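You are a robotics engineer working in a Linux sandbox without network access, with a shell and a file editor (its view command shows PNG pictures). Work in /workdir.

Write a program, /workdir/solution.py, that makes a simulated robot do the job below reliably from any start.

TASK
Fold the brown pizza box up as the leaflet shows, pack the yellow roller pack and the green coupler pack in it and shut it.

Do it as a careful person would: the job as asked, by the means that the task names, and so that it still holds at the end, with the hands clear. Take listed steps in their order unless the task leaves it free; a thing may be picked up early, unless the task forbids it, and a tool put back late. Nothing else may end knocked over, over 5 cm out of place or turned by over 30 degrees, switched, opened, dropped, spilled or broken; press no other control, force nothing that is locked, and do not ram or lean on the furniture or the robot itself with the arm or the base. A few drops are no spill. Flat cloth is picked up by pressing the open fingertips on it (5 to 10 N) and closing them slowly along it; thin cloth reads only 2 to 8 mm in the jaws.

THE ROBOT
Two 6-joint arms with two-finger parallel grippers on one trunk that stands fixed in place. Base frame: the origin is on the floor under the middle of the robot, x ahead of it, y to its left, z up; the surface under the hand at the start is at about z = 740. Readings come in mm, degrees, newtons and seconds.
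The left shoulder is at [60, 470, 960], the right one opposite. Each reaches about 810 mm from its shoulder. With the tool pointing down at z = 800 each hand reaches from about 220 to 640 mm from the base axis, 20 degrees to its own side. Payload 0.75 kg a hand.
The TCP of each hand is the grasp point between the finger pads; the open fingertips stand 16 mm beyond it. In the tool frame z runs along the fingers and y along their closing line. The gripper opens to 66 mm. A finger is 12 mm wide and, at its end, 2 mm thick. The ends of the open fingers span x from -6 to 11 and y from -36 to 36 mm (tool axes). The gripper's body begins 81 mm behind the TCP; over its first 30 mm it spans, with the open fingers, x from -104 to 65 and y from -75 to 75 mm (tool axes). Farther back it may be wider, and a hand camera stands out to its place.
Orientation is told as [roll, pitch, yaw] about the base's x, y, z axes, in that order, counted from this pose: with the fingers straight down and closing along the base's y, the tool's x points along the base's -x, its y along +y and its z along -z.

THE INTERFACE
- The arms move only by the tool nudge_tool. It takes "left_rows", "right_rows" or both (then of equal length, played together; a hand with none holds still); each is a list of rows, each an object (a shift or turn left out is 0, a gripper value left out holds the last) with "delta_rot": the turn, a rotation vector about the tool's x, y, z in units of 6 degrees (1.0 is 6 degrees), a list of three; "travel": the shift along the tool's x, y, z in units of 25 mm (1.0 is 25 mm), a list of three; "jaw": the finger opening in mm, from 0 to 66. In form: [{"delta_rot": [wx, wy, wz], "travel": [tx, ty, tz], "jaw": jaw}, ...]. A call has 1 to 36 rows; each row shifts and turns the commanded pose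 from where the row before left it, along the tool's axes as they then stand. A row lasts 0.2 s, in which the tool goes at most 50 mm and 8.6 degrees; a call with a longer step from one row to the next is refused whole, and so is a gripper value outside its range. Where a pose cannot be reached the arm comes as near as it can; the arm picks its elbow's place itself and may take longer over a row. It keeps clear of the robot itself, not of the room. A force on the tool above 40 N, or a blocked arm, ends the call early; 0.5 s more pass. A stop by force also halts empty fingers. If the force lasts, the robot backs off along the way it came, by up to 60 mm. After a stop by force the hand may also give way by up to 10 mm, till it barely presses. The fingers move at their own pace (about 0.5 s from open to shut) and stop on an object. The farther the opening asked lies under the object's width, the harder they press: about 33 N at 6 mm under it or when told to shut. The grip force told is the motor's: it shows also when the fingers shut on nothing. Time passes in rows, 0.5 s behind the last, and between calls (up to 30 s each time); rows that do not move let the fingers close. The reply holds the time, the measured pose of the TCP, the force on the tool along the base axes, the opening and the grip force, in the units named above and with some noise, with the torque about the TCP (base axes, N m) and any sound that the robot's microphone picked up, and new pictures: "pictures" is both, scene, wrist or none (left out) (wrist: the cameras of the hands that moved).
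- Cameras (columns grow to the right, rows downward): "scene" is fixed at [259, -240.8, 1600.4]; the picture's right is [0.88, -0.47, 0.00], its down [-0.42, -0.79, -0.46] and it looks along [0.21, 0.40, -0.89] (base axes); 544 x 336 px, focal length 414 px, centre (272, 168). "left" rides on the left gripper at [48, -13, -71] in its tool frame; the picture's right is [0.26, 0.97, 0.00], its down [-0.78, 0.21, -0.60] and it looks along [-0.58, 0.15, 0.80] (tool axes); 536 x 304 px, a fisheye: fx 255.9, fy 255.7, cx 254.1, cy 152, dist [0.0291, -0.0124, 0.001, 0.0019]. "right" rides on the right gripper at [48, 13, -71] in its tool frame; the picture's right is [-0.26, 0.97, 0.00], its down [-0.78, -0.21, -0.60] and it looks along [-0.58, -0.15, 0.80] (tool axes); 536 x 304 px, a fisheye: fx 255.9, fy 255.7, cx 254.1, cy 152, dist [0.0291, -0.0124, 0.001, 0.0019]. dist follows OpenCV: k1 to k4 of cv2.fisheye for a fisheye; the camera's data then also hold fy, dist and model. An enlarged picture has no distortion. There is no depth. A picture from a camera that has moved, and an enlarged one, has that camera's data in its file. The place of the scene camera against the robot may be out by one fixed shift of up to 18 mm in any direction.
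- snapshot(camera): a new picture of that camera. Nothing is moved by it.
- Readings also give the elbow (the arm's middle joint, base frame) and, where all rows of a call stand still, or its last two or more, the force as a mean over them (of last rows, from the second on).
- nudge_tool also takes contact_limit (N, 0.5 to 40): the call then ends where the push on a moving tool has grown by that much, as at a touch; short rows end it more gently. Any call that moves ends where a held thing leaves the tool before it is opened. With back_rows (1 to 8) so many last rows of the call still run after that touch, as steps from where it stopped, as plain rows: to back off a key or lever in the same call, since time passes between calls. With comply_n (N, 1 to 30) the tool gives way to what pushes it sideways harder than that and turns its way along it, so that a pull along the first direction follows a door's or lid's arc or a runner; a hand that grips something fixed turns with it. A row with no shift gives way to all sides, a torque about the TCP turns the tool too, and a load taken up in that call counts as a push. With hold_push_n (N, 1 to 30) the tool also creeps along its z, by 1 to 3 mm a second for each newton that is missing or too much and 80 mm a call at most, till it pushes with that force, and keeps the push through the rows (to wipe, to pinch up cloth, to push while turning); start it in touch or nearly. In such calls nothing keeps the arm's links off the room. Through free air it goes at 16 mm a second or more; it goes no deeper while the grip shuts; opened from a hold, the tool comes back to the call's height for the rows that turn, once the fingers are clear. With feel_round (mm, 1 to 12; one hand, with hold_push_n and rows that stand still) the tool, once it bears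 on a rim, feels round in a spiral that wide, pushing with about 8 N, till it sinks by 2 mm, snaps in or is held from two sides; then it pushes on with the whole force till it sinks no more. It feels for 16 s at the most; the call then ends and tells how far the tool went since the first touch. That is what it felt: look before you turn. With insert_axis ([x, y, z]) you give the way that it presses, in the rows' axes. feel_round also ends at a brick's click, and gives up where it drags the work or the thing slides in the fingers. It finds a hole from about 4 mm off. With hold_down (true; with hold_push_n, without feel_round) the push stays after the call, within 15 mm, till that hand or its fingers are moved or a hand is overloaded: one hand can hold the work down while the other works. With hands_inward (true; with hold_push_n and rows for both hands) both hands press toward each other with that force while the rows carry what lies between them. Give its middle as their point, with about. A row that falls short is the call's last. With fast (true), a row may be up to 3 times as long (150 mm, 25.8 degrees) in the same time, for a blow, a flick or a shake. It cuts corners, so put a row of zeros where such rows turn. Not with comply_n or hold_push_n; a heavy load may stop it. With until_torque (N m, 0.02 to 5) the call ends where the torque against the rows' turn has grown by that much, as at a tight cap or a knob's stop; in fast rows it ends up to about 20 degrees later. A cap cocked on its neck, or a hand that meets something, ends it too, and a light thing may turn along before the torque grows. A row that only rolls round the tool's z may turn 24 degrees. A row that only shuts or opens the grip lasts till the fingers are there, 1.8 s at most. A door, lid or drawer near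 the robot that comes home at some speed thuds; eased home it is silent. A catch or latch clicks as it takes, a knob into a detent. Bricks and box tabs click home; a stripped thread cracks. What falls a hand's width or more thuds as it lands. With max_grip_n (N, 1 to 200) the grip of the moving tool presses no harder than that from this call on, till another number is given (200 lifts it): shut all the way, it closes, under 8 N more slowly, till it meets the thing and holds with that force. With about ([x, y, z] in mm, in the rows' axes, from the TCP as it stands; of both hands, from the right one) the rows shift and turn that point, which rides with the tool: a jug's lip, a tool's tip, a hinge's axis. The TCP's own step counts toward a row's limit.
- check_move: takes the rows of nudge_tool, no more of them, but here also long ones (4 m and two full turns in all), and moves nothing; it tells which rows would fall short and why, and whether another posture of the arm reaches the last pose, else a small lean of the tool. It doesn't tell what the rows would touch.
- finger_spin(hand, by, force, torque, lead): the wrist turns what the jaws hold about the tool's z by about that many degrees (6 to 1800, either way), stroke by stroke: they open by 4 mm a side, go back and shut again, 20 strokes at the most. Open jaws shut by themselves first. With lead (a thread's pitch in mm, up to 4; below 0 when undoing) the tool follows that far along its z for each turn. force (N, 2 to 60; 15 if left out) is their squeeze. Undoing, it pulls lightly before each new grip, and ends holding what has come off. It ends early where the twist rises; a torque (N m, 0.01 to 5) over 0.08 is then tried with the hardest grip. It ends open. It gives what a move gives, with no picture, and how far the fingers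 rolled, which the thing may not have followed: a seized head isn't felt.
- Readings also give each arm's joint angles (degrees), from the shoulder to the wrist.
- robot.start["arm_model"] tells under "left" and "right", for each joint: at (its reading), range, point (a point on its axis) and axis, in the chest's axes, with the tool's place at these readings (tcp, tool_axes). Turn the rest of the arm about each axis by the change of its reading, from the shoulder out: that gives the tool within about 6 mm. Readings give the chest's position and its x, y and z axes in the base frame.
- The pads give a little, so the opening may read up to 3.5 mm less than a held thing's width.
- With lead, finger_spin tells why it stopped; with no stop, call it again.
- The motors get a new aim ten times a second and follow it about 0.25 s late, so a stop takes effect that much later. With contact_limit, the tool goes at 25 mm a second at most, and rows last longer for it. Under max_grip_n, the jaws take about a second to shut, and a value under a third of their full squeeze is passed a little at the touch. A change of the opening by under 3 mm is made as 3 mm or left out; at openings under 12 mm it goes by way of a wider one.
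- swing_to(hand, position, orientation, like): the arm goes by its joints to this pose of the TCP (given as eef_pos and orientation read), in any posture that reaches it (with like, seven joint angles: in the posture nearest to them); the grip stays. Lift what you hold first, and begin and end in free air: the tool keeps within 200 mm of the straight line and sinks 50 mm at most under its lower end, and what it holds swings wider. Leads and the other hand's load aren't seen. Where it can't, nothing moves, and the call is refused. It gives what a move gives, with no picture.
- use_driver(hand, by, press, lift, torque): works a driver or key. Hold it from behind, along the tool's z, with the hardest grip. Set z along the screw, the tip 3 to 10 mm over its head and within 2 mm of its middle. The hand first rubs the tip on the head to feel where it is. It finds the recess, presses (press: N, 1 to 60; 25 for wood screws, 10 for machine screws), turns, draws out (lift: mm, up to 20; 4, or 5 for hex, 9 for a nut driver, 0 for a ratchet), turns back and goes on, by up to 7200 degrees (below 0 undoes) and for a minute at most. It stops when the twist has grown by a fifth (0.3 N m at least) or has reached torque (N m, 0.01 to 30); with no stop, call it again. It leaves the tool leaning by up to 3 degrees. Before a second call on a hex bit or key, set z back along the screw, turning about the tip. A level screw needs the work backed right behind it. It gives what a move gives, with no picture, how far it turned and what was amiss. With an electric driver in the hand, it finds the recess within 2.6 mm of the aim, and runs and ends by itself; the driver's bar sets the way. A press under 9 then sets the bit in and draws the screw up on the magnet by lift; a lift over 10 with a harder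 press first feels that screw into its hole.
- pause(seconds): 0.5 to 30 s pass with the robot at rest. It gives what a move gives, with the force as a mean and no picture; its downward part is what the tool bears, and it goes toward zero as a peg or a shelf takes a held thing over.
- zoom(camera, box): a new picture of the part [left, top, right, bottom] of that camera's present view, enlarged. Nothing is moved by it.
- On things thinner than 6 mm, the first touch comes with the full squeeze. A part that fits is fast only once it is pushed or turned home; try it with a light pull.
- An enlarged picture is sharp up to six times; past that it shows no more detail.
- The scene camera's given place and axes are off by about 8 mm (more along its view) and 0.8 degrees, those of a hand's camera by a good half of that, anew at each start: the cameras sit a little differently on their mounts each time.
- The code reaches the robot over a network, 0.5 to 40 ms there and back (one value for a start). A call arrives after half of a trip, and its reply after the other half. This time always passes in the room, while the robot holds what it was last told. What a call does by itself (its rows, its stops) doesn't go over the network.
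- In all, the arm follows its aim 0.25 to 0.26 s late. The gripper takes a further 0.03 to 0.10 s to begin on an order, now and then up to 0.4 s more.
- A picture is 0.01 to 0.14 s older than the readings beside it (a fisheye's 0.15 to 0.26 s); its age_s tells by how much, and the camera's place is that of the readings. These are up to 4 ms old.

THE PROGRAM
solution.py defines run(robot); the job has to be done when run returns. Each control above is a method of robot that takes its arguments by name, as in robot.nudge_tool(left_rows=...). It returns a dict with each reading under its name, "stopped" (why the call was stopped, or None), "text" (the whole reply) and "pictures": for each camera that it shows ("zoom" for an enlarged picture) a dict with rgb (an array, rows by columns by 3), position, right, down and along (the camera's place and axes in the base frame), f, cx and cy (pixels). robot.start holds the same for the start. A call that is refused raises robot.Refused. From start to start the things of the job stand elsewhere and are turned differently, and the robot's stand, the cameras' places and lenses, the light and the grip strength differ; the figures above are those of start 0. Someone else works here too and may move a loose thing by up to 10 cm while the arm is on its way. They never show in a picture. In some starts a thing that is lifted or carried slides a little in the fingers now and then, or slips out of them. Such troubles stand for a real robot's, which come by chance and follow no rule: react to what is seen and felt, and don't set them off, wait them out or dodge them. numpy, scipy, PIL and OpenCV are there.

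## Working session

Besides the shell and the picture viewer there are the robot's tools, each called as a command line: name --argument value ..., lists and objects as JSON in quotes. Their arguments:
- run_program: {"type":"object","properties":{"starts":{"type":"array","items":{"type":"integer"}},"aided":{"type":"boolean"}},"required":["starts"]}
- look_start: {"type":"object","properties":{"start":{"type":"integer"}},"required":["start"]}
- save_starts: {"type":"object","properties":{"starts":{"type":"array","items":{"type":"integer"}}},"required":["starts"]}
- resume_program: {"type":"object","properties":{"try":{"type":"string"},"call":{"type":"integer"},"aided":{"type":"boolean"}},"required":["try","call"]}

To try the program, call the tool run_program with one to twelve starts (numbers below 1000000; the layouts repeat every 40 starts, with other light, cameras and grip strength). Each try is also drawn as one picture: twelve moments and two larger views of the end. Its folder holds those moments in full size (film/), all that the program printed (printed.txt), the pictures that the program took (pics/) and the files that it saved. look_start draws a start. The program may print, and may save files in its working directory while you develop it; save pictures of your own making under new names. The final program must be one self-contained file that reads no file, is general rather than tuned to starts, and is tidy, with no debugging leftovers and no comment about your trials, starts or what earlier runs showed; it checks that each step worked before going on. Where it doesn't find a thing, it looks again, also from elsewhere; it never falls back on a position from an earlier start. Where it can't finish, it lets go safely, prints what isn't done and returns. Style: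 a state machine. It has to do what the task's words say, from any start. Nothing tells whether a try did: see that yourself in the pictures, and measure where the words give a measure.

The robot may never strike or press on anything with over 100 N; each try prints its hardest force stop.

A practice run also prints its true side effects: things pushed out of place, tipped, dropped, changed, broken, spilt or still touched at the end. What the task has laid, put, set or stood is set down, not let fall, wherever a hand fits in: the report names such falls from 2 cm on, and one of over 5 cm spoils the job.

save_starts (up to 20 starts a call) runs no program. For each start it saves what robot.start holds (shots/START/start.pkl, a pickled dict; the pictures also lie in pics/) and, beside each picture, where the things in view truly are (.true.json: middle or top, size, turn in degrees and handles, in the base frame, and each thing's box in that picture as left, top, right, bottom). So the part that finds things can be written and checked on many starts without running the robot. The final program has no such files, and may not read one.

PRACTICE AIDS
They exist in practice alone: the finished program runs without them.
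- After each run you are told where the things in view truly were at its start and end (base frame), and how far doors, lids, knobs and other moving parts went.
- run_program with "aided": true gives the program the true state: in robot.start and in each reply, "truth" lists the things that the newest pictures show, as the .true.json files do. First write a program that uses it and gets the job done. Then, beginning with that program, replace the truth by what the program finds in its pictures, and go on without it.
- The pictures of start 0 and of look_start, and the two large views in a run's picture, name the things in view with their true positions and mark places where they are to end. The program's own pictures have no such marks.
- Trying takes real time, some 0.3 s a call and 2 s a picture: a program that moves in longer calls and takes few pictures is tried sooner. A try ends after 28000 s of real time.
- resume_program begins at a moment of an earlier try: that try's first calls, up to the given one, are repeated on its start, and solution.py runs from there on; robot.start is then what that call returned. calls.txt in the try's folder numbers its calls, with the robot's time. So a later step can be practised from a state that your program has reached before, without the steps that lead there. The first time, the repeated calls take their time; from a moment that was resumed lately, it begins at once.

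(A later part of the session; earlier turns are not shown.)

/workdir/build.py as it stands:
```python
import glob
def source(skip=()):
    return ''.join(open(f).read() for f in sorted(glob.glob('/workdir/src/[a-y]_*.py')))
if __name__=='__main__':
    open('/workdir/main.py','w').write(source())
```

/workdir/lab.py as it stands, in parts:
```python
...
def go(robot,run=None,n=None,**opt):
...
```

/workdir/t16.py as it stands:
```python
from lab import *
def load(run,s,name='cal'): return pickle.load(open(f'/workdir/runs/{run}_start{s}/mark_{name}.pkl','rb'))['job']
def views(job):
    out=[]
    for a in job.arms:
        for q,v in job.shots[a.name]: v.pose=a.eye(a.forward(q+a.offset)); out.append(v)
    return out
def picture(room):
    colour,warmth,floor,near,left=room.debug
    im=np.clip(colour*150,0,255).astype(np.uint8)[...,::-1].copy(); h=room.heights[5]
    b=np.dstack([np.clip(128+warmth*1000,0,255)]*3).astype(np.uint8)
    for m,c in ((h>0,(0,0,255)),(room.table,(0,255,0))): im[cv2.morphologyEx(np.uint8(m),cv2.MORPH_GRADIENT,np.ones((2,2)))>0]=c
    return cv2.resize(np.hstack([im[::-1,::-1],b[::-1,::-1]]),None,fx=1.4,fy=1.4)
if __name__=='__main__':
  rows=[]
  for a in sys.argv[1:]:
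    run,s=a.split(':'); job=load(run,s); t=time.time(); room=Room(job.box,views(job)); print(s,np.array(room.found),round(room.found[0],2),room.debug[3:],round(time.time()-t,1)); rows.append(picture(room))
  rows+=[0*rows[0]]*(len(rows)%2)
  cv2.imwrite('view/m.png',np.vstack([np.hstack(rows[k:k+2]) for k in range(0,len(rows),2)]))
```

```bash
cd /workdir && cat src/h_plan.py src/j_job.py lab.py t18.py
```

```text
# ---------------------------------------------------------------- planning

def frames_of(places):
    return np.array([frame_at(*place) for place in places])


class Planner:
    """Chooses where the box is to lie for a step, which hand works and how, and how the other hand holds the box."""

    PLACES = block(np.arange(270, 501, 12), np.arange(0, 271, 18), np.arange(-36, 37, 9))

    def __init__(self, arms, room):
        self.arms, self.room = arms, room

    def other(self, arm):
        return self.arms[arm is self.arms[0]]

    def rate_move(self, arm, move, frames):
        """The cost of a move for an arm, with the box in each of some frames."""
        costs = arm.strain(frames[:, None] @ move.poses) + move.cost
        able = np.flatnonzero(np.isfinite(costs))
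        if len(able):
            costs += move.crowding
        if len(able) and np.isfinite(move.crowding):
            costs[able] += self.room.crowding(carried(frames[able], move.points[move.points[:, 2] < 280]))
            if len(move.footing):
                costs[~self.room.at(self.room.table, carried(frames, move.footing)).all(axis=1)] = np.inf
        return np.max([costs] + [self.rate_move(arm, later, frames) for later in move.later], axis=0)

    def rate(self, arm, moves, frames):
        return np.array([self.rate_move(arm, move, frames) for move in moves]).reshape(len(moves), len(frames)).T

    @staticmethod
    def pairing(work, hold, side):
        """The cost of a move and a hold together; side is 1 if the left hand works."""
        pose, gap, _ = hold.keys[-1]
        wrists = work.poses[:, :3, 3] - HAND * work.poses[:, :3, 2]
        crossing = (side * (wrists - apply(pose, -HAND * Z))[:, 1]).min()
        if crossing < 20:
            return np.inf
        points = apply(invert(pose), np.vstack([work.points] + [
            shape.cloud[np.isin(FACE_OWNER, work.touches)][::3] for _, _, shape in work.checks[2:]]))
        apart = min(from_body(points).min(), from_fingers(points, gap).min())
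        lever = abs(np.cross(work.pushes[0] - hold.spot, work.pushes[1])[2]) if work.pushes else 0.0
        return max(0, 35 - apart) + max(0, 120 - crossing) / 8 + lever / 8 if apart > 12 else np.inf

    def places(self, box):
        """Where the box may be taken in a straight line, cheapest first, and the cost of taking it there."""
        def hits(places, margin):
            return self.room.hits(carried(frames_of(places), box.skeleton[::2]), margin)

        places = self.PLACES[hits(self.PLACES, 5) == 0]
        places = places[self.room.at(self.room.table, carried(frames_of(places), FINE_OUTLINES[0][::3])).all(axis=1)]
        for share in (0.25, 0.5, 0.75):
            places = places[hits(box.place + share * (places - box.place), 0) <= hits([box.place], 0)]
        costs = (10 + np.linalg.norm((places - box.place) * (1, 1, 3), axis=1) / 20 + abs(places[:, 2]) / 12
                 + 6 * (hits(places, 20) > 0))
        order = np.argsort(costs)
        return np.vstack([box.place, places[order]]), np.r_[abs(box["yaw"]) / 12, costs[order]]

    def plan(self, box, works, holds, patience=0.0, arms=None):
        """The best place (None for the present one), arm, move and hold; patience favours the present place."""
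        places, detours = self.places(box)
        detours[1:] += patience
        best, pairs = (np.inf,), {}
        for chunk in np.split(np.arange(len(places)), np.arange(1, len(places), 200)):
            for arm in arms or self.arms:
                if len(chunk) and detours[chunk[0]] < best[0]:
                    best = self.improve(best, arm, works, holds, places[chunk], detours[chunk], pairs)
        note("plan", box, best)
        if not np.isfinite(best[0]):
            raise Failure("the hands cannot reach it")
        return (None if np.allclose(best[1], box.place) else best[1], *best[2:])

    def improve(self, best, arm, works, holds, places, detours, pairs):
        """The better of a plan and the best one for an arm at some places."""
        frames = frames_of(places)
        work_costs = self.rate(arm, works, frames) + detours[:, None]
        hopeful = work_costs.min(axis=1) < best[0]
        if not hopeful.any():
            return best
        hold_costs = self.rate(self.other(arm), holds, frames[hopeful]) if holds else np.zeros((hopeful.sum(), 1))
        totals = work_costs[hopeful, :, None] + hold_costs[:, None, :]
        bounds = totals.min(axis=0)
        for w, h in zip(*np.unravel_index(np.argsort(bounds, axis=None), bounds.shape)):
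            if bounds[w, h] >= best[0]:
                break
            if (arm, w, h) not in pairs:
                pairs[arm, w, h] = self.pairing(works[w], holds[h], -arm.side) if holds else 0.0
            if bounds[w, h] + pairs[arm, w, h] < best[0]:
                place = places[hopeful][totals[:, w, h].argmin()]
                best = (bounds[w, h] + pairs[arm, w, h], place, arm, works[w], holds[h] if holds else None)
        return best

    def shifting(self, box, place):
        """How to take the box to a place, or part of the way: the arm, its grip or prop, and the places on the way."""
        moves = [move for side, _ in SIDES if box[side + " wall"] > 65 for move in Carry.wall(box, side)]
        for candidates, share in product((moves, Prop.on_floor(box)), (1, 0.7, 0.45)):
            places = box.place + np.outer(np.linspace(0, share, 4), place - box.place)
            frames = frames_of(places)
            costs = np.array([self.rate(arm, candidates, frames).max(axis=0) for arm in self.arms])
            if candidates is not moves:
                heading = frames[0, :3, :3].T @ unit((frames[-1] - frames[0])[:3, 3])
                costs += [np.linalg.norm(prop.spot) / 30 + 6 * abs(heading @ prop.poses[1, :3, 1]) for prop in candidates]
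            if np.isfinite(costs).any():
                a, k = np.unravel_index(costs.argmin(), costs.shape)
                return self.arms[a], candidates[k], places
        raise Failure("the box cannot be taken to where the hands reach it")

    def fetching(self, box, pack):
        """The arm that takes a pack best, and the ways to set it down that go with its possible grips."""
        picks = [Fetch.pick(box, pack, *choice) for choice in product((0, -12, 12, -24, 24, -34, 34), (-1, 1))]
        costs, arm = min(((self.rate(arm, picks, frames_of([box.place]))[0], arm) for arm in self.arms),
                         key=lambda item: item[0].min())
        puts = []
        for pick, cost in zip(picks, costs):
            for put in Fetch.puts(box, pack, *pick.choice):
                put.cost += cost
                puts.append(put)
        return arm, puts

    def clearance(self, arm, box, path, gap):
        """How near a hand comes to the box, the other arm and the room along a path of joint angles."""
        other, limbs = self.other(arm), self.other(arm).limbs()[:30]
        things = np.vstack([apply(box.frame(), box.cloud[box.cloud[:, 2] > 6]), apply(other.goal(), hand_points(other.jaw))])
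        least = np.inf
        for pose in map(arm.forward, path):
            points, hand = apply(invert(pose), things), apply(pose, hand_points(gap))
            least = min(least, from_body(points).min(), from_fingers(points, gap).min(),
                        from_body(apply(invert(pose), limbs[:, :3])).min() - 35)
            if self.room.hits(hand[hand[:, 2] > TABLE + 32]) or hand[:, 2].min() < TABLE + 5:
                least = min(least, 0.0)
        return least

    def route(self, arm, box, pose, gap):
        """The lowest way for a hand to a pose that keeps clear of everything."""
        end, rest = arm.inverse(pose), arm.inverse(arm.rest)
        if not np.isfinite(end).all():
            raise Failure(f"the {arm.name} hand cannot reach far enough")
        widest, tried = max(gap, arm.jaw), []
        wanted = min(25.0, self.clearance(arm, box, [arm.aim, end], widest) - 2)
        for stops, height in product(([end], [rest, end]), (100, 160, 230, 300)):
            path = [q for a, b in zip([arm.aim, *stops], stops) for q in arm.route(a, b, height)]
            if np.isfinite(path).all():
                tried.append((self.clearance(arm, box, path, widest), path))
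                if tried[-1][0] >= wanted:
                    break
        if not tried:
            raise Failure(f"the {arm.name} hand finds no way")
        note("route", arm, wanted, tried)
        return max(tried, key=lambda item: item[0])[1]


# ---------------------------------------------------------------- the job

def note(*words):
    pass


class Job(Hands):
    """The state machine: each state does one step of the leaflet, and what is seen after it picks the next state."""

    TRIES = 5
    STAGES = ("finding the blank", "raising the side walls and their ears", "rolling the front wall over",
              "folding the lid's wings and flap", "packing the packs", "shutting the lid")

    def __init__(self, robot):
        super().__init__(robot)
        self.packed, self.tries = [], Counter()

    def next_state(self):
        """The stage that the job is in, and the state to go to with what it works on; None when all is done."""
        def short(kind, least):
            return [name for name in CREASES if name.endswith(kind) and box[name] < least]

        box = self.box
        if self.planner is None:
            return 0, self.prepare
        if box["inner"] < 80:
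            if short("wall", 83):
                return 1, self.raise_wall, *short("wall", 83)
            if short("ear", 70):
                return 1, self.fold_ear, *short("ear", 70)
            return 2, self.raise_front if box["front"] < 40 else self.curl_front
        if box.slope() > 170:
            return None
        if short("wing", 85) and not short("wing", 52):
            return 3, self.press_wing, *short("wing", 85)
        if box.slope() < 40:
            return 3, self.raise_lid
        if short("wing", 52):
            return 3, self.bend_wing, *short("wing", 52)
        if box["flap"] < 50:
            return 3, self.bend_flap
        for name in Pack.SIZES:
            if name not in self.packed:
                return 4, self.stow, name
        return 5, self.shut_lid

    def run(self):
        while (state := self.next_state()) is not None:
            stage, action, *names = state
            self.tries[state] += 1
            if self.tries[state] > self.TRIES:
                print("Not done:", ", ".join(self.STAGES[stage:]))
                return
            note("state", self, state)
            try:
                action(*names)
            except Failure as trouble:
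                print(f"While {self.STAGES[stage]}: {trouble}")
                note("trouble", self, trouble)
                self.recover()
        print("The box is folded, packed and shut.")

    def recover(self):
        """Bring both hands to rest, and see where the box is."""
        if self.planner is not None:
            for arm in self.arms:
                with suppress(Failure):
                    self.withdraw(arm)
            self.look()

    # ------------------------------------------------------------ the states

    def find_blank(self):
        """The flat blank's rough place: from the scene camera, else from the hands."""
        anywhere = Box().placed(380, 110, 0)
        box, score = find_box([self.sight.overview()], anywhere, 250, 46)
        if score < 0.3:
            box, score = find_box([self.sight.from_hand(arm) for arm in self.arms], anywhere, 250, 46)
        if score < 0.3:
            raise Failure("the blank is nowhere to be seen")
        return box

    def prepare(self):
        """Find the blank, calibrate the arms and cameras on it, and map the table around it."""
        for arm in self.arms:
            arm.go(arm.rest, 270)
            arm.anchor(arm.rest)
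        rough = self.find_blank()
        shots = {arm.name: self.sight.survey(arm, rough) for arm in self.arms}
        if self.find_blank().distance(rough) > 14:
            raise Failure("the blank was moved while the hands looked at it")
        self.box, agreeing = self.sight.calibrate(rough, shots)
        fitting = [self.sight.align(name, self.box) for name in self.sight.lenses]
        note("prepared", self, agreeing, fitting, shots)
        if agreeing < 6 or min(fitting) < 30:
            raise Failure("the pictures of the blank do not agree")
        self.planner = Planner(self.arms, Room(self.box, [view for arm in self.arms for _, view in shots[arm.name]]))

    def raise_wall(self, *names):
        works = [move for name in names for move in Lift.wall(self.box, name, 156 if self.box[name] < 60 else 164)]
        self.step(works, Prop.on_floor(self.box), self.lift)

    def fold_ear(self, *names):
        works = [move for name in names for move in Carry.ear(self.box, name, 148 if self.box[name] < 50 else 155)]
        self.step(works, Prop.on_floor(self.box), self.carry)

    def raise_front(self):
        self.step(Lift.front(self.box), Prop.on_floor(self.box), self.lift)

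    def curl_front(self):
        self.step(Curl.all(self.box), Prop.on_floor(self.box), self.curl)

    def raise_lid(self):
        self.step(Lift.lid(self.box), Prop.all(self.box), self.lift)

    def bend_wing(self, *names):
        works = [move for name in names for move in Carry.wing(self.box, name, 125)]
        self.step(works, Prop.all(self.box), self.carry, ("back", "lid"))

    def press_wing(self, *names):
        works = [move for name in names for move in Squeeze.all(self.box, name, 161 if self.box[name] < 78 else 167)]
        self.step(works, Prop.all(self.box), self.squeeze, ("back", "lid"))

    def bend_flap(self):
        self.step(Carry.flap(self.box, 115), Prop.all(self.box), self.carry, ("back", "lid"))

    def stow(self, name):
        """Find a pack, take it and set it down in the box."""
        pack = self.search(name)
        arm, puts = self.planner.fetching(self.box, pack)
        _, put, _ = self.arrange(puts, [], [arm])
        pack = self.pick(arm, pack, put.choice)
        self.look()
        pack = self.put(arm, pack, put)
        self.withdraw(arm)
        self.look()
        if pack.lies_in(self.box):
            self.packed.append(name)

    def shut_lid(self):
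        self.step(Shut.all(self.box), Tuck.holds(self.box), self.shut)


def run(robot):
    Job(robot).run()
"""development wrapper: logging, truth, checkpoints"""
import sys, os, pickle, time, traceback, glob, gzip
sys.path.insert(0,'/workdir')
import numpy as np, cv2
import build
open('/workdir/main.py','w').write(build.source()) if open('/workdir/main.py').read()!=build.source() else None
import main as M
from main import *
np.set_printoptions(precision=1,suppress=True,linewidth=220)
F=None; OPT=dict(peek=False,override=True,stop=None,verbose=True)
def log(*a):
    global F
    if F is None: F=open('log.txt','w')
    print(*[round(float(x),1) if isinstance(x,(float,np.floating)) else x for x in a],file=F,flush=True)
def short(n):
    n=n.replace('brown pizza box','').strip().replace('left','near').replace('right','far').replace(' side',' wall').replace('lid wing','wing')
    return {'':'box','front wall':'front','wall top':'top','inner wall':'inner','back wall':'back','lid flap':'flap'}.get(n,n)
def abbr(k): return ''.join(w[0] for w in k.split()).upper()+('g' if 'wing' in k else '') if ' ' in k else k
class Spy:
    def __init__(s,robot,n=0):
        s.r=robot; s.start=robot.start; s.Refused=robot.Refused; s.n=n; s.T={}; s.fresh={}; s.time=robot.start.get('time',0); s.note(robot.start); s.t0=time.time()
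    def note(s,r):
        if r.get('truth'):
            s.fresh={short(t['name']):t for t in r['truth']}; s.T.update(s.fresh)
            for k in s.fresh: s.T[k]['seen']=s.n
        s.time=r.get('time',s.time)
    def __getattr__(s,name):
        f=getattr(s.r,name)
        def g(**k):
            r=f(**k); s.n+=1; s.note(r)
            extra=[l for l in r['text'].split('\n') if l and not l.startswith(('left_','right_','chest','time','left joints','right joints','stops so far'))]
            if extra and name not in('zoom','snapshot'): log('  !',s.n,name,' | '.join(extra)[:260])
            return r
        return g
    def box(s):
        b=M.Box(); t=s.T['box']; nom={'near wall':(-91.5,0),'far wall':(91.5,0),'back':(0,81.6),'front':(0,-81.6)}
        nm=[k for k in nom if k in s.T and s.T[k]['seen']>=t['seen']-2]
        A=np.array([(0,0)]+[nom[k] for k in nm],float); B=np.array([t['centre'][:2]]+[s.T[k]['pivot'][:2] for k in nm])
        yaw=np.angle(np.sum(((B-B.mean(0))@[1,1j])*((A-A.mean(0))@[1,1j]).conj()))/M.RAD if len(nm)>1 else t['yaw']
        b.values[:2]=B.mean(0)-M.turn(M.Z,yaw)[:2,:2]@A.mean(0); b.values[2]=yaw
        for k in M.CREASES:
            if k in s.T: b.values[b.NAMES.index(k)]=s.T[k]['now']
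        return b
    def angles(s,names=None): return ' '.join(f"{abbr(k)}={s.T[k]['now']:.0f}{'?'*(s.T[k]['seen']<s.n-3)}" for k in names or M.CREASES if k in s.T and (names or abs(s.T[k]['now'])>1.5))+(f" tilt={s.T['box']['tilt']}" if s.T.get('box',{}).get('tilt') else '')
def slim(view):
    v=M.View.__new__(M.View); v.__dict__.update({k:x for k,x in view.__dict__.items() if k in('lens','told','pose','doubt')}); v.png=cv2.imencode('.png',view.rgb.astype(np.uint8))[1]; v.mask=np.packbits(view.usable>0.5); return v
def fat(v):
    rgb=cv2.imdecode(v.png,1); w=M.View(dict(rgb=rgb,position=v.told[:3,3],right=v.told[:3,0],down=v.told[:3,1],along=v.told[:3,2],**v.lens)); w.pose,w.doubt=v.pose,v.doubt
    w.usable=np.unpackbits(v.mask)[:w.warmth.size].reshape(w.warmth.shape).astype(np.float32); return w
def mark(job):
    spy=job.link.robot; job.link.robot=None; st=job.link.state; job.link.state={k:v for k,v in st.items() if k!='pictures'}; tries=job.tries; job.tries=M.Counter()
    pickle.dump(dict(job=job,n=spy.n,T=spy.T),gzip.open(f'mark_{spy.n}.pkl','wb',1))
    job.link.robot=spy; job.link.state=st; job.tries=tries
def loadmark(run,n): return pickle.load(gzip.open(glob.glob(f'/workdir/runs/{run}*/mark_{n}.pkl')[0],'rb'))
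def restore(robot,run,n):
    d=loadmark(run,n); job=d['job']; spy=Spy(robot,d['n']); spy.T={**d['T'],**spy.T}; job.link.robot=spy
    if 'left_eef_pos' in robot.start: job.link.state=robot.start
    job.box=M.Box(job.box.values); return job
def overlay(view,things,name=None):
    im=np.ascontiguousarray(view.rgb[...,::-1].astype(np.uint8)); im[view.usable<0.5,2]=90
    for thing,c in zip(things if isinstance(things,list) else [things],((255,80,0),(0,0,255))):
        for o in thing.outlines(): cv2.polylines(im,[np.round(np.clip(view.project(o)-0.5,-2000,2000)*16).astype(np.int32)],True,c,1,cv2.LINE_AA,4)
    if name: cv2.imwrite(name+'.png',im)
    return im
def guard(f,*a):
    try: f(*a)
    except Exception: log(traceback.format_exc()); print('FAILED',traceback.format_exc()[-300:])
def describe(m):
    p=m.keys[1][0]; return f"{type(m).__name__} {','.join(map(abbr,m.creases))} tip{apply(p,tip()).round().astype(int)} z{(p[:3,2]*10).round().astype(int)} y{(p[:3,1]*10).round().astype(int)}"
class Stop(BaseException): pass
WATCH=[None]
def note(tag,job,*a):
    if tag=='plan':
        b=a[0]
        if len(b)>1: WATCH[0]=list(dict.fromkeys(b[3].creases+tuple(t for t in b[3].touches if t in CREASES)+(('back','lid') if 'lid' in b[3].touches or 'flap' in b[3].touches else ())))
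        log('plan',b[0],*([b[1],b[2].name,describe(b[3]),'crowd',b[3].crowding,'hold',describe(b[4])[5:] if b[4] else None] if len(b)>1 else [])); return
    if tag=='route':
        best=max(t[0] for t in a[1])
        if best<min(a[0],8): log('  tight route',job.name,a[0],[round(t[0]) for t in a[1]])
        return
    spy=job.link.robot; aided='box' in spy.T
    if tag=='state':
        name=a[0][1].__name__; log('==',spy.n,name,*map(abbr,a[0][2:]),'t',round(spy.time),round(time.time()-spy.t0))
        if job.planner: mark(job)
        if OPT['stop'] and OPT['stop'](job,name): raise Stop
    elif tag=='trouble': log('TROUBLE',a[0])
    elif tag=='prepared':
        log('prepared',job.box.place,'err',job.box.place-spy.box().place if aided else '',a[0],a[1]); pickle.dump((job.box.values,[slim(v) for s in a[2].values() for _,v in s]),open('survey.pkl','wb'))
    elif tag=='look':
        views,fit,before,outcome,creases,reach=a; tb=spy.box() if aided else None
        pickle.dump(dict(views=[slim(v) for v in views],before=before.values,outcome=outcome and outcome.values,creases=creases,reach=reach,est=job.box.values,true=tb and tb.values,fresh=[k for k in spy.T if spy.T[k]['seen']>=spy.n-2]),open(f'look_{spy.n:04d}.pkl','wb'))
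        est=' '.join(f"{abbr(k)}={job.box[k]:.0f}±{d:.1f}" for k,d in track.doubts.items() if k in M.CREASES)
        log(' ',spy.n,'look',job.box.place,*(['err',job.box.place-tb.place] if aided else []),'fit',fit,est,*(['|',spy.angles()] if aided and creases else []))
        if aided and OPT['override']:
            bad=[k for k in creases if abs(job.box[k]-tb[k])>6 and spy.T[k]['seen']>=spy.n-2]
            if bad or job.box.distance(tb)>12: log('OVERRIDE',bad); job.box=Box(np.r_[tb.place if job.box.distance(tb)>8 else job.box.place,job.box.folded({k:tb[k] for k in creases}).values[3:]])
    elif tag=='shift': log('shift',a[0].name,describe(a[1]),a[2][0],'->',a[2][-1])
    elif tag in('search','inspect'):
        t=spy.T.get(a[0].name); log(' ',spy.n,tag,a[0].place,round(a[1],2),*([t['centre'],t['yaw'],t['foot_top_z'][0],t['tilt']] if t else []))
        pickle.dump(dict(views=[slim(v) for v in a[2]],name=a[0].name,est=a[0].place,true=t,greys=job.sight.greys),open(f'{tag}_{spy.n:04d}.pkl','wb'))
    else:
        arm=a[0]; P=M.invert(job.box.frame())@arm.pose(); rest=list(a[1:])
        if rest and isinstance(rest[0],Move): rest[:2]=[[round(rest[0].keys[rest[1]][2][n]) for n in WATCH[0] or ()]]
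        peek=OPT['peek'] is True or OPT['peek'] and tag in OPT['peek']
        if peek: v=job.sight.close_up('scene',np.vstack([M.apply(arm.pose(),[[0,0,0]]),M.apply(job.box.frame(),[[0,0,0]])]),40); cv2.imwrite(f'pk{spy.n:04d}.png',v.rgb[...,::-1].astype(np.uint8))
        log('    ',spy.n,tag,arm.name[0],'e',np.round((P-M.invert(job.box.frame())@arm.goal())[:3,3]).astype(int),'g',round(arm.gap(),1),'F',round(np.linalg.norm(arm.force())),*rest,*(['|',spy.angles(WATCH[0])] if peek and aided else []))
M.note=note
def go(robot,run=None,n=None,**opt):
    OPT.update(opt)
    def body():
        job=restore(robot,run,n) if run else Job(Spy(robot))
        try: job.run()
        except Stop: log('stopped')
        log('END',job.link.robot.n,job.link.robot.angles(),'t',round(job.link.robot.time),round(time.time()-job.link.robot.t0))
    guard(body)
"""the whole plan, offline"""
from lab import *
import lab, util
rooms=pickle.load(open('rooms.pkl','rb')); OUT=[]
def nt(tag,job,*a):
    if tag=='plan': nt.cost=a[0][0]
M.note=nt
class R:
    Refused=KeyError
    def __init__(s,i): s.start=util.start(i)
class Sim(Job):
    def relocate(s,place):
        arm,move,places=s.planner.shifting(s.box,place); s.box=s.box.placed(*places[-1]+np.random.randn(3)*((4,4,2.5) if isinstance(move,Prop) else (2,2,1)))
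        OUT.append(('slide' if isinstance(move,Prop) else '')+str(tuple(places[-1].round().astype(int).tolist())).replace(' ',''))
    def hover(s,arm,move): return True
    def step(s,works,holds,act,creases=()):
        arm,work,hold=s.arrange(works,holds); s.box=work.outcome(s.box); OUT.append(f"{abbr(work.creases[0])}:{arm.name[0]}{nt.cost:.0f}")
        if isinstance(work,Carry) and 'ear' in work.creases[0]: s.box=s.box.folded({work.creases[0]:83})
    def stow(s,name):
        t=s.T[name]; pack=Pack(name,(*t['centre'][:2],(t['yaw']+90)%180-90,749)); arm,puts=s.planner.fetching(s.box,pack); s.arrange(puts,[],[arm]); s.packed.append(name); OUT.append(f"{name[0]}:{arm.name[0]}{nt.cost:.0f}")
    def recover(s): raise Stop
def sim(i):
    job=Sim(R(i)); job.T=util.truth(i); room=Room.__new__(Room); place,room.table,room.heights=rooms[i]; job.box=Box().placed(*place); job.planner=Planner(job.arms,room); OUT.clear(); t=time.time(); np.random.seed(i)
    import io,contextlib
    with contextlib.redirect_stdout(io.StringIO()) as f:
        try: job.run()
        except Stop: pass
    print(i,place.astype(int),' '.join(OUT),'' if 'packed and shut' in f.getvalue() else 'XXX '+f.getvalue().strip(),round(time.time()-t),flush=True); return job
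if __name__=='__main__':
    for i in map(int,sys.argv[1:]): sim(i)
```

```bash
cd /workdir && cat src/i_hands.py; cat t17.py; cat ed.py build.py
```

```text
# ---------------------------------------------------------------- doing

class Hands:
    """The two hands at work on the box, and what is known of the box."""

    def __init__(self, robot):
        self.link = Link(robot)
        self.arms = [Arm(self.link, name) for name in ("left", "right")]
        self.sight = Sight(self.link, self.arms)
        self.planner = self.box = None

    # ------------------------------------------------------------ looking

    def look(self, outcome=None, creases=(), reach=110):
        """Bring the box's place up to date, and some creases, which are either as they were or as in an outcome."""
        guesses = [self.box] if outcome is None else [outcome, self.box]
        points = np.vstack([outline for box in guesses for outline in box.outlines()])
        cameras = ["scene"] + [arm.name for arm in self.arms if arm.resting()]
        views = [self.sight.close_up(name, points, 10) for name in cameras]
        if reach:
            guesses += [find_box(views, box, reach, 20)[0] for box in guesses]
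        before = self.box
        self.box, fitting = track(guesses, {"x": 3.0, "y": 3.0, "yaw": 1.5, **dict.fromkeys(creases, 9.0)}, views)
        note("look", self, views, fitting, before, outcome, creases, reach)

    # ------------------------------------------------------------ coming and going

    def way(self, move):
        return [(self.box.frame() @ pose, gap) for pose, gap, _ in move.keys]

    def toward(self, direction):
        """A direction of the box frame in the base frame."""
        return np.asarray(direction, float) @ self.box.frame()[:3, :3].T

    def travel(self, arm, pose, gap=OPEN):
        arm.travel(self.planner.route(arm, self.box, pose, gap), gap)

    def hover(self, arm, move):
        """Take a hand to a move's first key; tells whether the box is still where it was."""
        before = self.box
        self.travel(arm, *self.way(move)[0])
        self.look()
        if self.box.distance(before) < 12:
            return True
        self.park(arm)
        self.look()
        return False

    def come(self, arm, move):
        """Take a hand to a move's second key."""
        self.travel(arm, *self.way(move)[0])
        self.play(arm, move, 1, 1, mm=14)
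        arm.settle(2.0)

    def park(self, arm):
        if not arm.resting():
            self.travel(arm, arm.rest)
        arm.anchor(arm.command if arm.known else arm.rest)

    def withdraw(self, arm):
        """Let go of whatever a hand holds or presses on, draw it back along its fingers and park it."""
        if arm.resting():
            return
        if arm.jaw < 1 and arm.gap() > 35:
            with suppress(Failure):
                arm.move(shift(z=TABLE + 6 - apply(arm.goal(), tip())[2]) @ arm.goal(), mm=5, contact_limit=10)
        with suppress(Failure):
            arm.move(arm.goal(), max_grip_n=200)
            if arm.jaw < 30:
                arm.grip(max(34, arm.gap() + 9))
        with suppress(Failure):
            start = shift(z=10) @ arm.goal()
            backs = [start @ shift(z=-back) for back in (0, 20, 40, 60)]
            arm.move([pose for pose in backs if np.isfinite(arm.inverse(pose)).all()], mm=15)
        self.park(arm)

    def nudge(self, arm, by):
        """Stop pushing, and move a hand by a step of the box frame."""
        arm.move(arm.goal())
        arm.move(shift(*self.toward(by)) @ arm.goal())

    def play(self, arm, move, first, last, push=(0, 0, 0), **options):
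        """Go through a move's keys from one to another, with one push or one for each key of the move."""
        way, push = self.way(move), np.broadcast_to(push, (len(move.keys), 3))
        numbers = np.linspace(first, last, abs(last - first) + 1).round().astype(int)
        arm.move([way[k] for k in numbers], push=push[numbers], **options)
        note("play", self, arm, move, last)

    def insist(self, arm, move, most, at, stride=4, dwell=5, **options):
        """Go through a move's keys and dwell at the last, pushing as much more as it takes to keep up with them."""
        way, more = self.way(move), 0.0
        last = len(way) - 1
        for start in [*range(2, last + 1, stride)] + [last] * dwell:
            part = range(start, min(last + 1, start + stride))
            pushes = [self.toward(move.forces[k] + more * move.onward[k]) for k in part]
            arm.move([way[k] for k in part], push=pushes, at=at, rest=2 * (start == last), **options)
            note("insist", self, arm, move, part[-1], more)
            onward = self.toward(move.onward[part[-1]])
            more = np.clip(more + 0.7 * (arm.lag(at) @ onward) / (onward @ arm.softness(at) @ onward), -3, most)

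    # ------------------------------------------------------------ holding and moving the box

    def press(self, arm, prop, push, against=(0, 0, 0)):
        """Put a hovering hand's fingertips down, and brace them against a push on the box."""
        pose, _ = self.way(prop)[1]
        arm.move(shift(z=10) @ pose, mm=20)
        arm.settle()
        arm.move(pose, mm=4)
        arm.move(pose, push=-push * Z, rest=1)
        if np.any(against):
            arm.move(pose, push=self.toward(against) - push * Z)
        note("pressed", self, arm)

    def clasp(self, arm, move):
        """Shut the jaws on the panel that they stand astride."""
        arm.move((self.way(move)[2][0], 10.0), mm=4, rest=1)
        arm.grip(0, rows=4)
        note("gripped", self, arm)
        if not 0.8 < arm.gap() < 8:
            raise Failure(f"the jaws missed the {move.touches[0]}")

    def relocate(self, place):
        """Take the box toward a place: by a side wall if one stands, else by sliding it under the fingertips."""
        arm, move, places = self.planner.shifting(self.box, place)
        note("shift", self, arm, move, places)
        if not self.hover(arm, move):
            return
        way = [frame @ move.keys[-1][0] for frame in frames_of([self.box.place, *places[1:]])]
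        if isinstance(move, Prop):
            self.press(arm, move, 15)
            run = (way[-1] - way[0])[:3, 3]
            arm.move(way, mm=8, degrees=2.5, push=15 * (0.5 * run / max(10, np.linalg.norm(run)) - Z), rest=1)
        else:
            self.play(arm, move, 1, 1, mm=14)
            arm.settle(2.0)
            self.clasp(arm, move)
            arm.move([shift(z=2) @ pose for pose in way] + way[-1:], mm=10, degrees=3, rest=1)
            arm.settle(2.0)
        note("shifted", self, arm)
        self.box = self.box.placed(*places[-1])
        self.withdraw(arm)
        self.look()

    def arrange(self, works, holds, arms=None):
        """Get the box to where one of some moves can be done, with the holder over it: the arm, move and hold."""
        for patience in range(0, 64, 8):
            place, arm, work, hold = self.planner.plan(self.box, works, holds, patience, arms)
            if place is not None:
                self.relocate(place)
            elif hold is None or self.hover(self.planner.other(arm), hold):
                return arm, work, hold
        raise Failure("the box does not get to where the hands reach it")

    def step(self, works, holds, act, creases=()):
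        """Do one of some moves while the other hand holds the box, and look at what came of it."""
        arm, work, hold = self.arrange(works, holds)
        holder = self.planner.other(arm)
        try:
            self.press(holder, hold, hold.push, work.brace * min(1.0, hold.push / 20))
            self.look(reach=0)
            act(arm, work, *hold.later)
        finally:
            self.withdraw(arm)
            self.withdraw(holder)
            self.look(work.outcome(self.box), (*work.creases, *creases))

    # ------------------------------------------------------------ folding

    def catch(self, arm, move):
        """Put the fingertip on the table, push it against the edge and rock it in under."""
        at, inward = move.flip * OPEN / 2, self.toward(-move.outward)
        self.travel(arm, *self.way(move)[0])
        down, _ = self.way(move)[1]
        arm.move(shift(z=10) @ down, mm=20)
        arm.settle()
        arm.move(down, mm=4)
        arm.move(down, push=-6 * Z, at=at, rest=1)
        note("down", self, arm)
        rocking = list(self.box.frame() @ move.rocking)
        arm.move(rocking[0], mm=2, push=9 * inward - 5 * Z, at=at, rest=1)
        arm.move(rocking[1:3], degrees=2.5, push=11 * inward - 4 * Z, at=at)
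        note("rock", self, arm)
        given = np.clip(-arm.lag(at) @ inward, -2, 7) * inward
        self.box = self.box.placed(*self.box.place + given)
        arm.move(shift(*given) @ rocking[3], degrees=2.5, push=11 * inward - 3 * Z, at=at)
        arm.move(shift(*given) @ rocking[4], mm=1.5, push=9 * inward, at=at)
        note("up", self, arm)

    def lift(self, arm, move):
        """Raise a panel from below, hold it beyond its place, and follow it back as it springs."""
        (self.catch if move.lying else self.come)(arm, move)
        self.insist(arm, move, 9, move.flip * OPEN / 2, mm=6)
        rest = sum(move.outcome(self.box)[name] for name in move.creases) - 5
        angles = [sum(box[name] for name in move.creases) for _, _, box in move.keys]
        key = max([2] + [k for k, angle in enumerate(angles) if angle < rest])
        self.play(arm, move, len(angles) - 1, key, mm=12, degrees=6)
        along = self.toward(move.outcome(self.box).local[move.creases[-1]][:3, :3] @ move.outward)
        arm.move(shift(*45 * along) @ arm.goal(), mm=12)

    def carry(self, arm, move):
        """Grip a panel, hold it beyond its place and bring it back."""
        self.come(arm, move)
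        self.clasp(arm, move)
        self.play(arm, move, 2, move.peak, mm=12, degrees=6)
        self.link.call("pause", seconds=4)
        note("dwelt", self, arm)
        self.play(arm, move, move.peak + 1, len(move.keys) - 1, mm=12, degrees=6)

    def curl(self, arm, move):
        """Roll the inner wall over the ears, shut the jaws on the double wall and draw its tabs down into the floor."""
        def astride(gap, roll, depth=0.0):
            return self.box.frame() @ tool_at(outer - depth * Z, move.attitude(roll), move.flip * gap / 2)

        clicks, (pose, width, _) = self.link.clicks, move.keys[-1]
        outer = np.r_[apply(pose, tip(move.flip * width / 2))[:2], 10.0]
        self.come(arm, move)
        self.insist(arm, move, 12, -move.flip * OPEN / 4, stride=2, dwell=2, mm=7)
        for gap, roll, jaw in ((27, 6, 23), (23, 3, 17), (18, 0, 12), (13, -3, 5), (9.7, -3, 0), (9.7, 0, 0)):
            arm.move((astride(gap, roll), jaw), rest=1)
            note("closing", self, arm)
        arm.grip(0, rows=5, max_grip_n=7)
        for depth, push in ((2, 5), (4, 10), (5, 15)):
            arm.move(astride(9.7, 0, depth), push=-push * Z, rest=1)
            note("drag", self, arm)
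        arm.move(arm.goal(), rest=2, max_grip_n=200)
        arm.grip(30)
        if self.link.clicks == clicks:
            self.play(arm, move, len(move.keys) - 1, len(move.keys) // 2)

    def squeeze(self, arm, move):
        """Pin the lid on the table and press a wing down onto it for a while."""
        last, at = len(move.keys) - 1, -move.flip * OPEN / 3
        self.come(arm, move)
        self.play(arm, move, 2, move.pinned, push=-2 * Z, at=at, mm=12)
        self.play(arm, move, move.pinned, move.pinned, push=-12 * Z, at=at, rest=2)
        self.play(arm, move, move.pinned + 1, last, push=-15 * Z, at=at, rest=2, degrees=3)
        self.link.call("pause", seconds=4)
        note("dwelt", self, arm)
        self.play(arm, move, last, move.pinned, push=-12 * Z, at=at, degrees=6)
        self.play(arm, move, move.pinned, 1, mm=14)

    def shut(self, arm, move, tuck):
        """One hand pushes the lid over and home; the holder lets go half way, and steers the flap in."""
        def push(start, end, most, dwell):
            self.insist(arm, move.leg(start, end), most, move.at, stride=2, dwell=dwell, mm=5)

        tucker, last, inward = self.planner.other(arm), len(tuck.keys) - 1, self.toward(4 * Y)
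        self.come(arm, move)
        self.insist(arm, move, 3, move.at, dwell=1, mm=8)
        self.nudge(tucker, (0, -25, 12))
        self.play(tucker, tuck, 0, 0, mm=14)
        tucker.settle(1.5)
        push(48, 67, 3, 1)
        self.play(tucker, tuck, 1, last - 2, push=np.outer(np.linspace(0, 1, last + 1), inward), mm=5, rest=1)
        for key, start in ((last - 1, 67), (last, 71)):
            self.play(tucker, tuck, key, key, push=inward, mm=5)
            push(start, start + 4, 4, 0)
        push(75, 79, 4, 1)
        self.nudge(tucker, (0, -45, 15))
        push(79, 89, 9, 3)
        self.nudge(arm, (0, 6, 4))

    # ------------------------------------------------------------ packing

    def pack_view(self, name, arm=None):
        view = self.sight.from_hand(arm) if arm else self.sight.overview()
        view.pick_out(name, self.sight.greys[arm.name if arm else "scene"])
        return view

    def search(self, name):
        """A pack's rough place: from the cameras at rest, else from over the table."""
        views = [self.pack_view(name, arm) for arm in (None, *self.arms)]
        lookouts = [(arm, pose) for arm in self.arms[::-1] for pose in self.sight.lookouts(arm)]
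        while True:
            pack, score = find_pack(views, name, np.array([400.0, -60.0]), 370)
            note("search", self, pack, score, views)
            if score > 0.75:
                return pack
            if not lookouts:
                raise Failure(f"the {name} is nowhere to be seen")
            arm, pose = lookouts.pop(0)
            self.travel(arm, pose)
            views.append(self.pack_view(name, arm))
            self.park(arm)

    def inspect(self, arm, pack):
        """A pack's place as the hand over it sees it."""
        views = [self.pack_view(pack.name, arm)]
        seen, share = fit_pack(find_pack(views, pack.name, pack.place[:2], 120)[0], views)
        seen.place[2] -= 180 * round((seen.place[2] - pack.place[2]) / 180)
        note("inspect", self, seen, share, views)
        if share < 0.2:
            raise Failure(f"the {pack.name} is not under the hand")
        return seen

    def pick(self, arm, pack, choice):
        """Come down over a pack, looking again at each stop, and grip it lightly; returns its place."""
        key = 0
        for _ in range(6):
            move = Fetch.pick(self.box, pack, *choice)
            if not np.isfinite(self.planner.rate_move(arm, move, frames_of([self.box.place]))):
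                raise Failure(f"the {pack.name} has to be taken another way")
            if key == 0:
                self.travel(arm, *self.way(move)[0])
            else:
                self.play(arm, move, 2, 2, mm=14, rest=1)
                arm.settle(1.5)
            if key == 1:
                break
            before, pack = pack, self.inspect(arm, pack)
            key = 0 if np.linalg.norm((pack.place - before.place)[:3]) > 30 else 1 if key else 2
        else:
            raise Failure(f"the {pack.name} does not lie still")
        self.play(arm, move, 1, 1, mm=8, rest=1)
        arm.grip(0, rows=7, max_grip_n=10)
        note("gripped", self, arm)
        if abs(arm.gap() - pack.width) > 7:
            raise Failure(f"the jaws missed the {pack.name}")
        return pack

    def put(self, arm, pack, move):
        """Carry a gripped pack low over what lies between, and set it down in the box; returns its place."""
        end = self.box.frame() @ move.frame
        target = np.array([*end[:2, 3], np.arctan2(end[1, 0], end[0, 0]) / RAD, end[2, 3]])
        target[2] -= 360 * round((target[2] - pack.place[2]) / 360)
        card, way = apply(self.box.frame(), self.box.cloud), []
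        for share in steps(0, 1, 20 / max(20, np.linalg.norm((target - pack.place)[:3]))):
            x, y, yaw, _ = pack.place + share * (target - pack.place)
            below = card[np.hypot(card[:, 0] - x, card[:, 1] - y) < 72, 2].max(initial=TABLE + 26)
            way.append(frame_at(x, y, yaw, max(below, TABLE + 26) + 12) @ move.grasp)
        arm.move(way + [shift(z=24) @ end @ move.grasp], mm=14, rest=1)
        arm.settle(1.5)
        arm.move(shift(z=-1) @ end @ move.grasp, mm=5, rest=2)
        note("set", self, arm)
        arm.grip(move.keys[0][1], max_grip_n=200)
        self.play(arm, move, 0, 0, mm=12)
        arm.grip(OPEN)
        return self.inspect(arm, Pack(pack.name, target))
"""approximate rooms of all layouts from the start pictures"""
from t16 import *
import util
rooms={}; ims=[]
for i in range(40):
    st=util.start(i); T=util.truth(i); t=T['brown pizza box']; box=Box().placed(*t['centre'][:2],t['yaw']); vs=[]
    for n,p in st['pictures'].items():
        v=View(p,doubt=(20,1.0) if n=='scene' else (20,5.0))
        dark=cv2.dilate(cv2.morphologyEx(np.uint8(v.brightness<(0.42 if n!='scene' else 0.55)*np.percentile(v.brightness,85)),cv2.MORPH_OPEN,np.ones((9,9))),np.ones((5,5)))
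        dark[(v.rgb[...,2]>1.4*v.rgb[...,1])]=0
        v.usable=1-dark.astype(np.float32)
        try: cam,info,fit=locate_camera(v,box,3 if n=='scene' else 8)
        except Exception as e: fit=0
        if fit>45 or n=='scene': v.pose=cam if fit>30 else v.pose; vs.append(v)
    room=Room(box,vs); x,y=np.moveaxis(Room.GRID,-1,0)
    if 'cross coupler' in T: c=T['cross coupler']['centre']; near,left=max(183,c[0]-345),c[1]+985
    else: near,left=room.debug[3:]; near=250 if i in (5,12,26) else min(near,255); left=max(left,550)
    colour=room.debug[0]; red,green,blue=np.moveaxis(colour/colour.max(-1,keepdims=True),-1,0); h=np.zeros(x.shape,np.float32)
    h[cv2.morphologyEx(np.uint8((red+blue)/2-green>0.17),cv2.MORPH_OPEN,np.ones((3,3)))>0]=60
    p=(np.array(T['yellow roller pack']['centre'])+T['green coupler pack']['centre'])[:2]/2; u=(Room.GRID-p)@turn(Z,T['yellow roller pack']['yaw'])[:2,:2]
    h[(abs(u[...,0])<50)&(abs(u[...,1])<120)]=28
    if 'box leaflet' in T: L=T['box leaflet']; a=L['yaw']+90; f=(a,*(np.array(L['centre'][:2])-85*np.array([cos(a),sin(a)])))
    else: f=room.found[1:]
    behind,aside=np.moveaxis((Room.GRID-f[1:])@turn(Z,f[0])[:2,:2],-1,0)
    h=np.maximum(h,np.minimum(8+behind*2.25,275)*(behind>0)*(abs(aside)<230))
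    print(i,len(vs),near,left,np.array(f).round(),'box leaflet' in T,'cross coupler' in T,round(room.found[0],2),end=' | ' if i%2==0 else '\n')
    room.table=(x>near+10)&(y<left-10); room.heights={m:room.grown(np.float32(h),m) for m in (0,5,20)}
    ims.append(cv2.putText(picture(room)[:,:381].copy(),str(i),(5,20),0,0.6,(0,255,255),2)); room.debug=None; rooms[i]=(box.values[:3],room.table,room.heights)
pickle.dump(rooms,open('rooms.pkl','wb'))
cv2.imwrite('view/m.png',cv2.resize(np.vstack([np.hstack(ims[k:k+5]) for k in range(0,40,5)]),None,fx=0.8,fy=0.8,interpolation=cv2.INTER_AREA))
def edit(p,pairs):
    p='/workdir/'+p; s=open(p).read()
    for a,b in pairs:
        assert s.count(a)==1,(p,a,s.count(a))
        s=s.replace(a,b)
    open(p,'w').write(s)
def cut(p,a,b,new):
    p='/workdir/'+p; s=open(p).read(); i=s.index(a); j=s.index(b,i) if b else len(s)
    open(p,'w').write(s[:i]+new+s[j:])
import glob
def source(skip=()):
    return ''.join(open(f).read() for f in sorted(glob.glob('/workdir/src/[a-y]_*.py')))
if __name__=='__main__':
    open('/workdir/main.py','w').write(source())
```

```bash
cd /workdir && cat > solution.py <<'E'
import sys; sys.path.insert(0,'/workdir')
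from lab import *
def run(robot): go(robot,peek=True)
E
(OMP_NUM_THREADS=1 nohup python3 t18.py $(seq 0 39) > o_all.txt 2>&1 &) ; sleep 2; echo started
```

```text
started
```

run_program --starts '[6]' --aided true

```text
start 6: the program ran to its end; ended at 121 s after 73 calls; force stops 0; side effects: none; picture: runs/067_start6/film.png
truly, at the start (base frame, mm): brown pizza box middle [380.0, 126.0, 741.0], turned -5.0 degrees; yellow roller pack middle [556.0, -203.0, 757.0], turned 99.0 degrees; brown pizza box inside top [381.0, 128.0, 743.0], turned -5.0 degrees; green coupler pack middle [447.0, -221.0, 757.0], turned 99.0 degrees; brown pizza box back wall middle [390.0, 234.0, 741.0], turned to -0.0 degrees (shut 90.0, open 0.0); brown pizza box left back ear middle [272.0, 244.0, 741.0], turned to 0.0 degrees (shut 90.0, open 0.0); brown pizza box left side middle [263.0, 136.0, 741.0], turned to -0.0 degrees (shut 90.0, open 0.0); brown pizza box right back ear middle [507.0, 224.0, 741.0], turned to 0.0 degrees (shut 90.0, open 0.0); brown pizza box right side middle [498.0, 117.0, 741.0], turned to 0.0 degrees (shut 90.0, open 0.0); brown pizza box lid middle [398.0, 337.0, 741.0], turned to 0.0 degrees (shut 90.0, open 0.0); brown pizza box front wall middle [371.0, 19.0, 741.0], turned to -0.0 degrees (shut 90.0, open 0.0); brown pizza box left lid wing middle [291.0, 349.0, 741.0], turned to 0.0 degrees (shut 90.0, open 0.0); brown pizza box left front ear middle [254.0, 29.0, 741.0], turned to -0.0 degrees (shut 90.0, open 0.0); brown pizza box right lid wing middle [506.0, 331.0, 741.0], turned to 0.0 degrees (shut 90.0, open 0.0); brown pizza box wall top middle [369.0, -11.0, 741.0], turned to -0.0 degrees (shut 90.0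, open 0.0); brown pizza box right front ear middle [489.0, 9.0, 741.0], turned to -0.0 degrees (shut 90.0, open 0.0)
truly, at the end (base frame, mm): brown pizza box middle [380.0, 126.0, 741.0], turned -5.0 degrees; yellow roller pack middle [556.0, -203.0, 757.0], turned 99.0 degrees; brown pizza box inside top [381.0, 128.0, 743.0], turned -5.0 degrees; green coupler pack middle [447.0, -221.0, 757.0], turned 99.0 degrees; brown pizza box lid flap middle [407.0, 435.0, 741.0], turned to 0.0 degrees (shut 90.0, open 0.0); brown pizza box left lid wing middle [291.0, 349.0, 741.0], turned to 0.0 degrees (shut 90.0, open 0.0); small plywood board middle [502.0, -212.0, 744.0], turned 99.0 degrees; brown pizza box lid middle [398.0, 337.0, 741.0], turned to 0.0 degrees (shut 90.0, open 0.0); cross coupler middle [595.0, -385.0, 753.0], turned -45.0 degrees; teal gear motor middle [595.0, -486.0, 758.0], turned -90.0 degrees
truly, parts that move: brown pizza box back wall turns from 90 (shut) to 0 (open) degrees: -0 at the start, -0 to -0 on the way, -0 at the end; brown pizza box left back ear turns from 90 (shut) to 0 (open) degrees: 0 at the start, 0 to 0 on the way, 0 at the end; brown pizza box left side turns from 90 (shut) to 0 (open) degrees: -0 at the start, -0 to -0 on the way, -0 at the end; brown pizza box right back ear turns from 90 (shut) to 0 (open) degrees: 0 at the start, 0 to 0 on the way, 0 at the end; brown pizza box right side turns from 90 (shut) to 0 (open) degrees: 0 at the start, 0 to 0 on the way, 0 at the end; brown pizza box lid turns from 90 (shut) to 0 (open) degrees: 0 at the start, 0 to 0 on the way, 0 at the end; brown pizza box front wall turns from 90 (shut) to 0 (open) degrees: -0 at the start, -0 to -0 on the way, -0 at the end;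 brown pizza box left lid wing turns from 90 (shut) to 0 (open) degrees: 0 at the start, 0 to 0 on the way, 0 at the end
FAILED 3].creases+tuple(t for t in b[3].touches if t in CREASES)+(('back','lid') if 'lid' in b[3].touches or 'flap' in b[3].touches else ())))
                                             ~~~~~~~~~~~~^~~~~~~~~~~~~~~~~~~~~~~~~~~~~~~~~~~~~~~~~~~~~~~
TypeError: can only concatenate list (not "tuple") to list
```

```bash
cd /workdir && sed -i 's/list(dict.fromkeys(b\[3\].creases+tuple/list(dict.fromkeys(tuple(b[3].creases)+tuple/' lab.py && cat runs/067_start6/log.txt | cut -c1-250; ls runs/067_start6; cat o_all.txt
```

```text
== 0 prepare t 0 0
prepared [382.2 121.9  -5.7] err [ 2.2 -4.1 -0.7] 13 [195, 235, 238]
== 73 raise_wall FW NW t 111 116
Traceback (most recent call last):
  File "/workdir/lab.py", line 66, in guard
    try: f(*a)
         ~^^^^
  File "/workdir/lab.py", line 112, in body
    try: job.run()
         ~~~~~~~^^
  File "/workdir/main.py", line 2140, in run
    action(*names)
    ~~~~~~^^^^^^^^
  File "/workdir/main.py", line 2185, in raise_wall
    self.step(works, Prop.on_floor(self.box), self.lift)
    ~~~~~~~~~^^^^^^^^^^^^^^^^^^^^^^^^^^^^^^^^^^^^^^^^^^^
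  File "/workdir/main.py", line 1900, in step
    arm, work, hold = self.arrange(works, holds)
                      ~~~~~~~~~~~~^^^^^^^^^^^^^^
  File "/workdir/main.py", line 1891, in arrange
    place, arm, work, hold = self.planner.plan(self.box, works, holds, patience, arms)
                             ~~~~~~~~~~~~~~~~~^^^^^^^^^^^^^^^^^^^^^^^^^^^^^^^^^^^^^^^^
  File "/workdir/main.py", line 1661, in plan
    note("plan", box, best)
    ~~~~^^^^^^^^^^^^^^^^^^^
  File "/workdir/lab.py", line 75, in note
    if len(b)>1: WATCH[0]=list(dict.fromkeys(b[3].creases+tuple(t for t in b[3].touches if t in CREASES)+(('back','lid') if 'lid' in b[3].touches or 'flap' in b[3].touches else ())))
                                             ~~~~~~~~~~~~^~~~~~~~~~~~~~~~~~~~~~~~~~~~~~~~~~~~~~~~~~~~~~~
TypeError: can only concatenate list (not "tuple") to list

calls.txt
film
film.png
log.txt
mark_73.pkl
pics
printed.txt
solution.py
survey.pkl
0 [465 232  10] slide(354,216,0) FW:l19 XXX While raising the side walls and their ears: the hands cannot reach it 4
1 [364 103  28] FW:l21 (390,108,36) NW:r17 NFE:r10 (306,72,-9) FFE:r3 (342,72,0) FBE:l12 (342,72,-18) NBE:l20 (342,72,-9) front:r3 front:r12 back:l11 NWg:l3 (318,216,-9) FWg:l3 NWg:l9 FWg:l13 (318,198,0) back:l2 flap:l2 (306,36,0) y:r9 (306,0,0) g:r9 back:l32  44
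2 [352  41  34] slide(342,72,9) FW:l15 (414,108,9) NW:r30 FBE:l8 (390,90,9) NFE:r1 (318,18,0) FFE:r3 (342,0,-9) NBE:l11 front:r7 front:r12 back:l7 NWg:l1 (354,18,36) FWg:l5 (390,0,0) NWg:l0 FWg:l0 back:l9 flap:l6 y:r12 g:r17 back:l20  35
3 [411  91  18] NW:r19 FW:l31 NFE:r5 (318,54,-9) FFE:r3 (342,54,0) FBE:l24 (342,54,-9) NBE:l17 front:r3 front:r12 back:l12 NWg:l2 (318,216,-9) FWg:l4 NWg:l10 FWg:l14 back:l13 flap:l3 (306,36,0) y:r10 g:r17 back:l34  38
4 [381  75 -17] slide(330,90,0) FW:l15 (390,108,36) NW:r18 NFE:r9 (318,18,0) FFE:r0 (402,0,-9) NBE:l8 (366,36,0) FBE:l12 front:r2 front:r11 back:l6 NWg:l2 (366,36,36) FWg:l5 (378,18,0) NWg:l1 FWg:l1 back:l2 flap:l3 y:r18 g:r21 back:l20  46
```

```bash
cd /workdir && cat > solution.py <<'E'
import sys; sys.path.insert(0,'/workdir')
from lab import *
def run(robot): go(robot,'067_start6',73,peek=True,stop=lambda job,name: name in('raise_front',) or sum(job.tries.values())>9)
E
```

```text
(no output)
```

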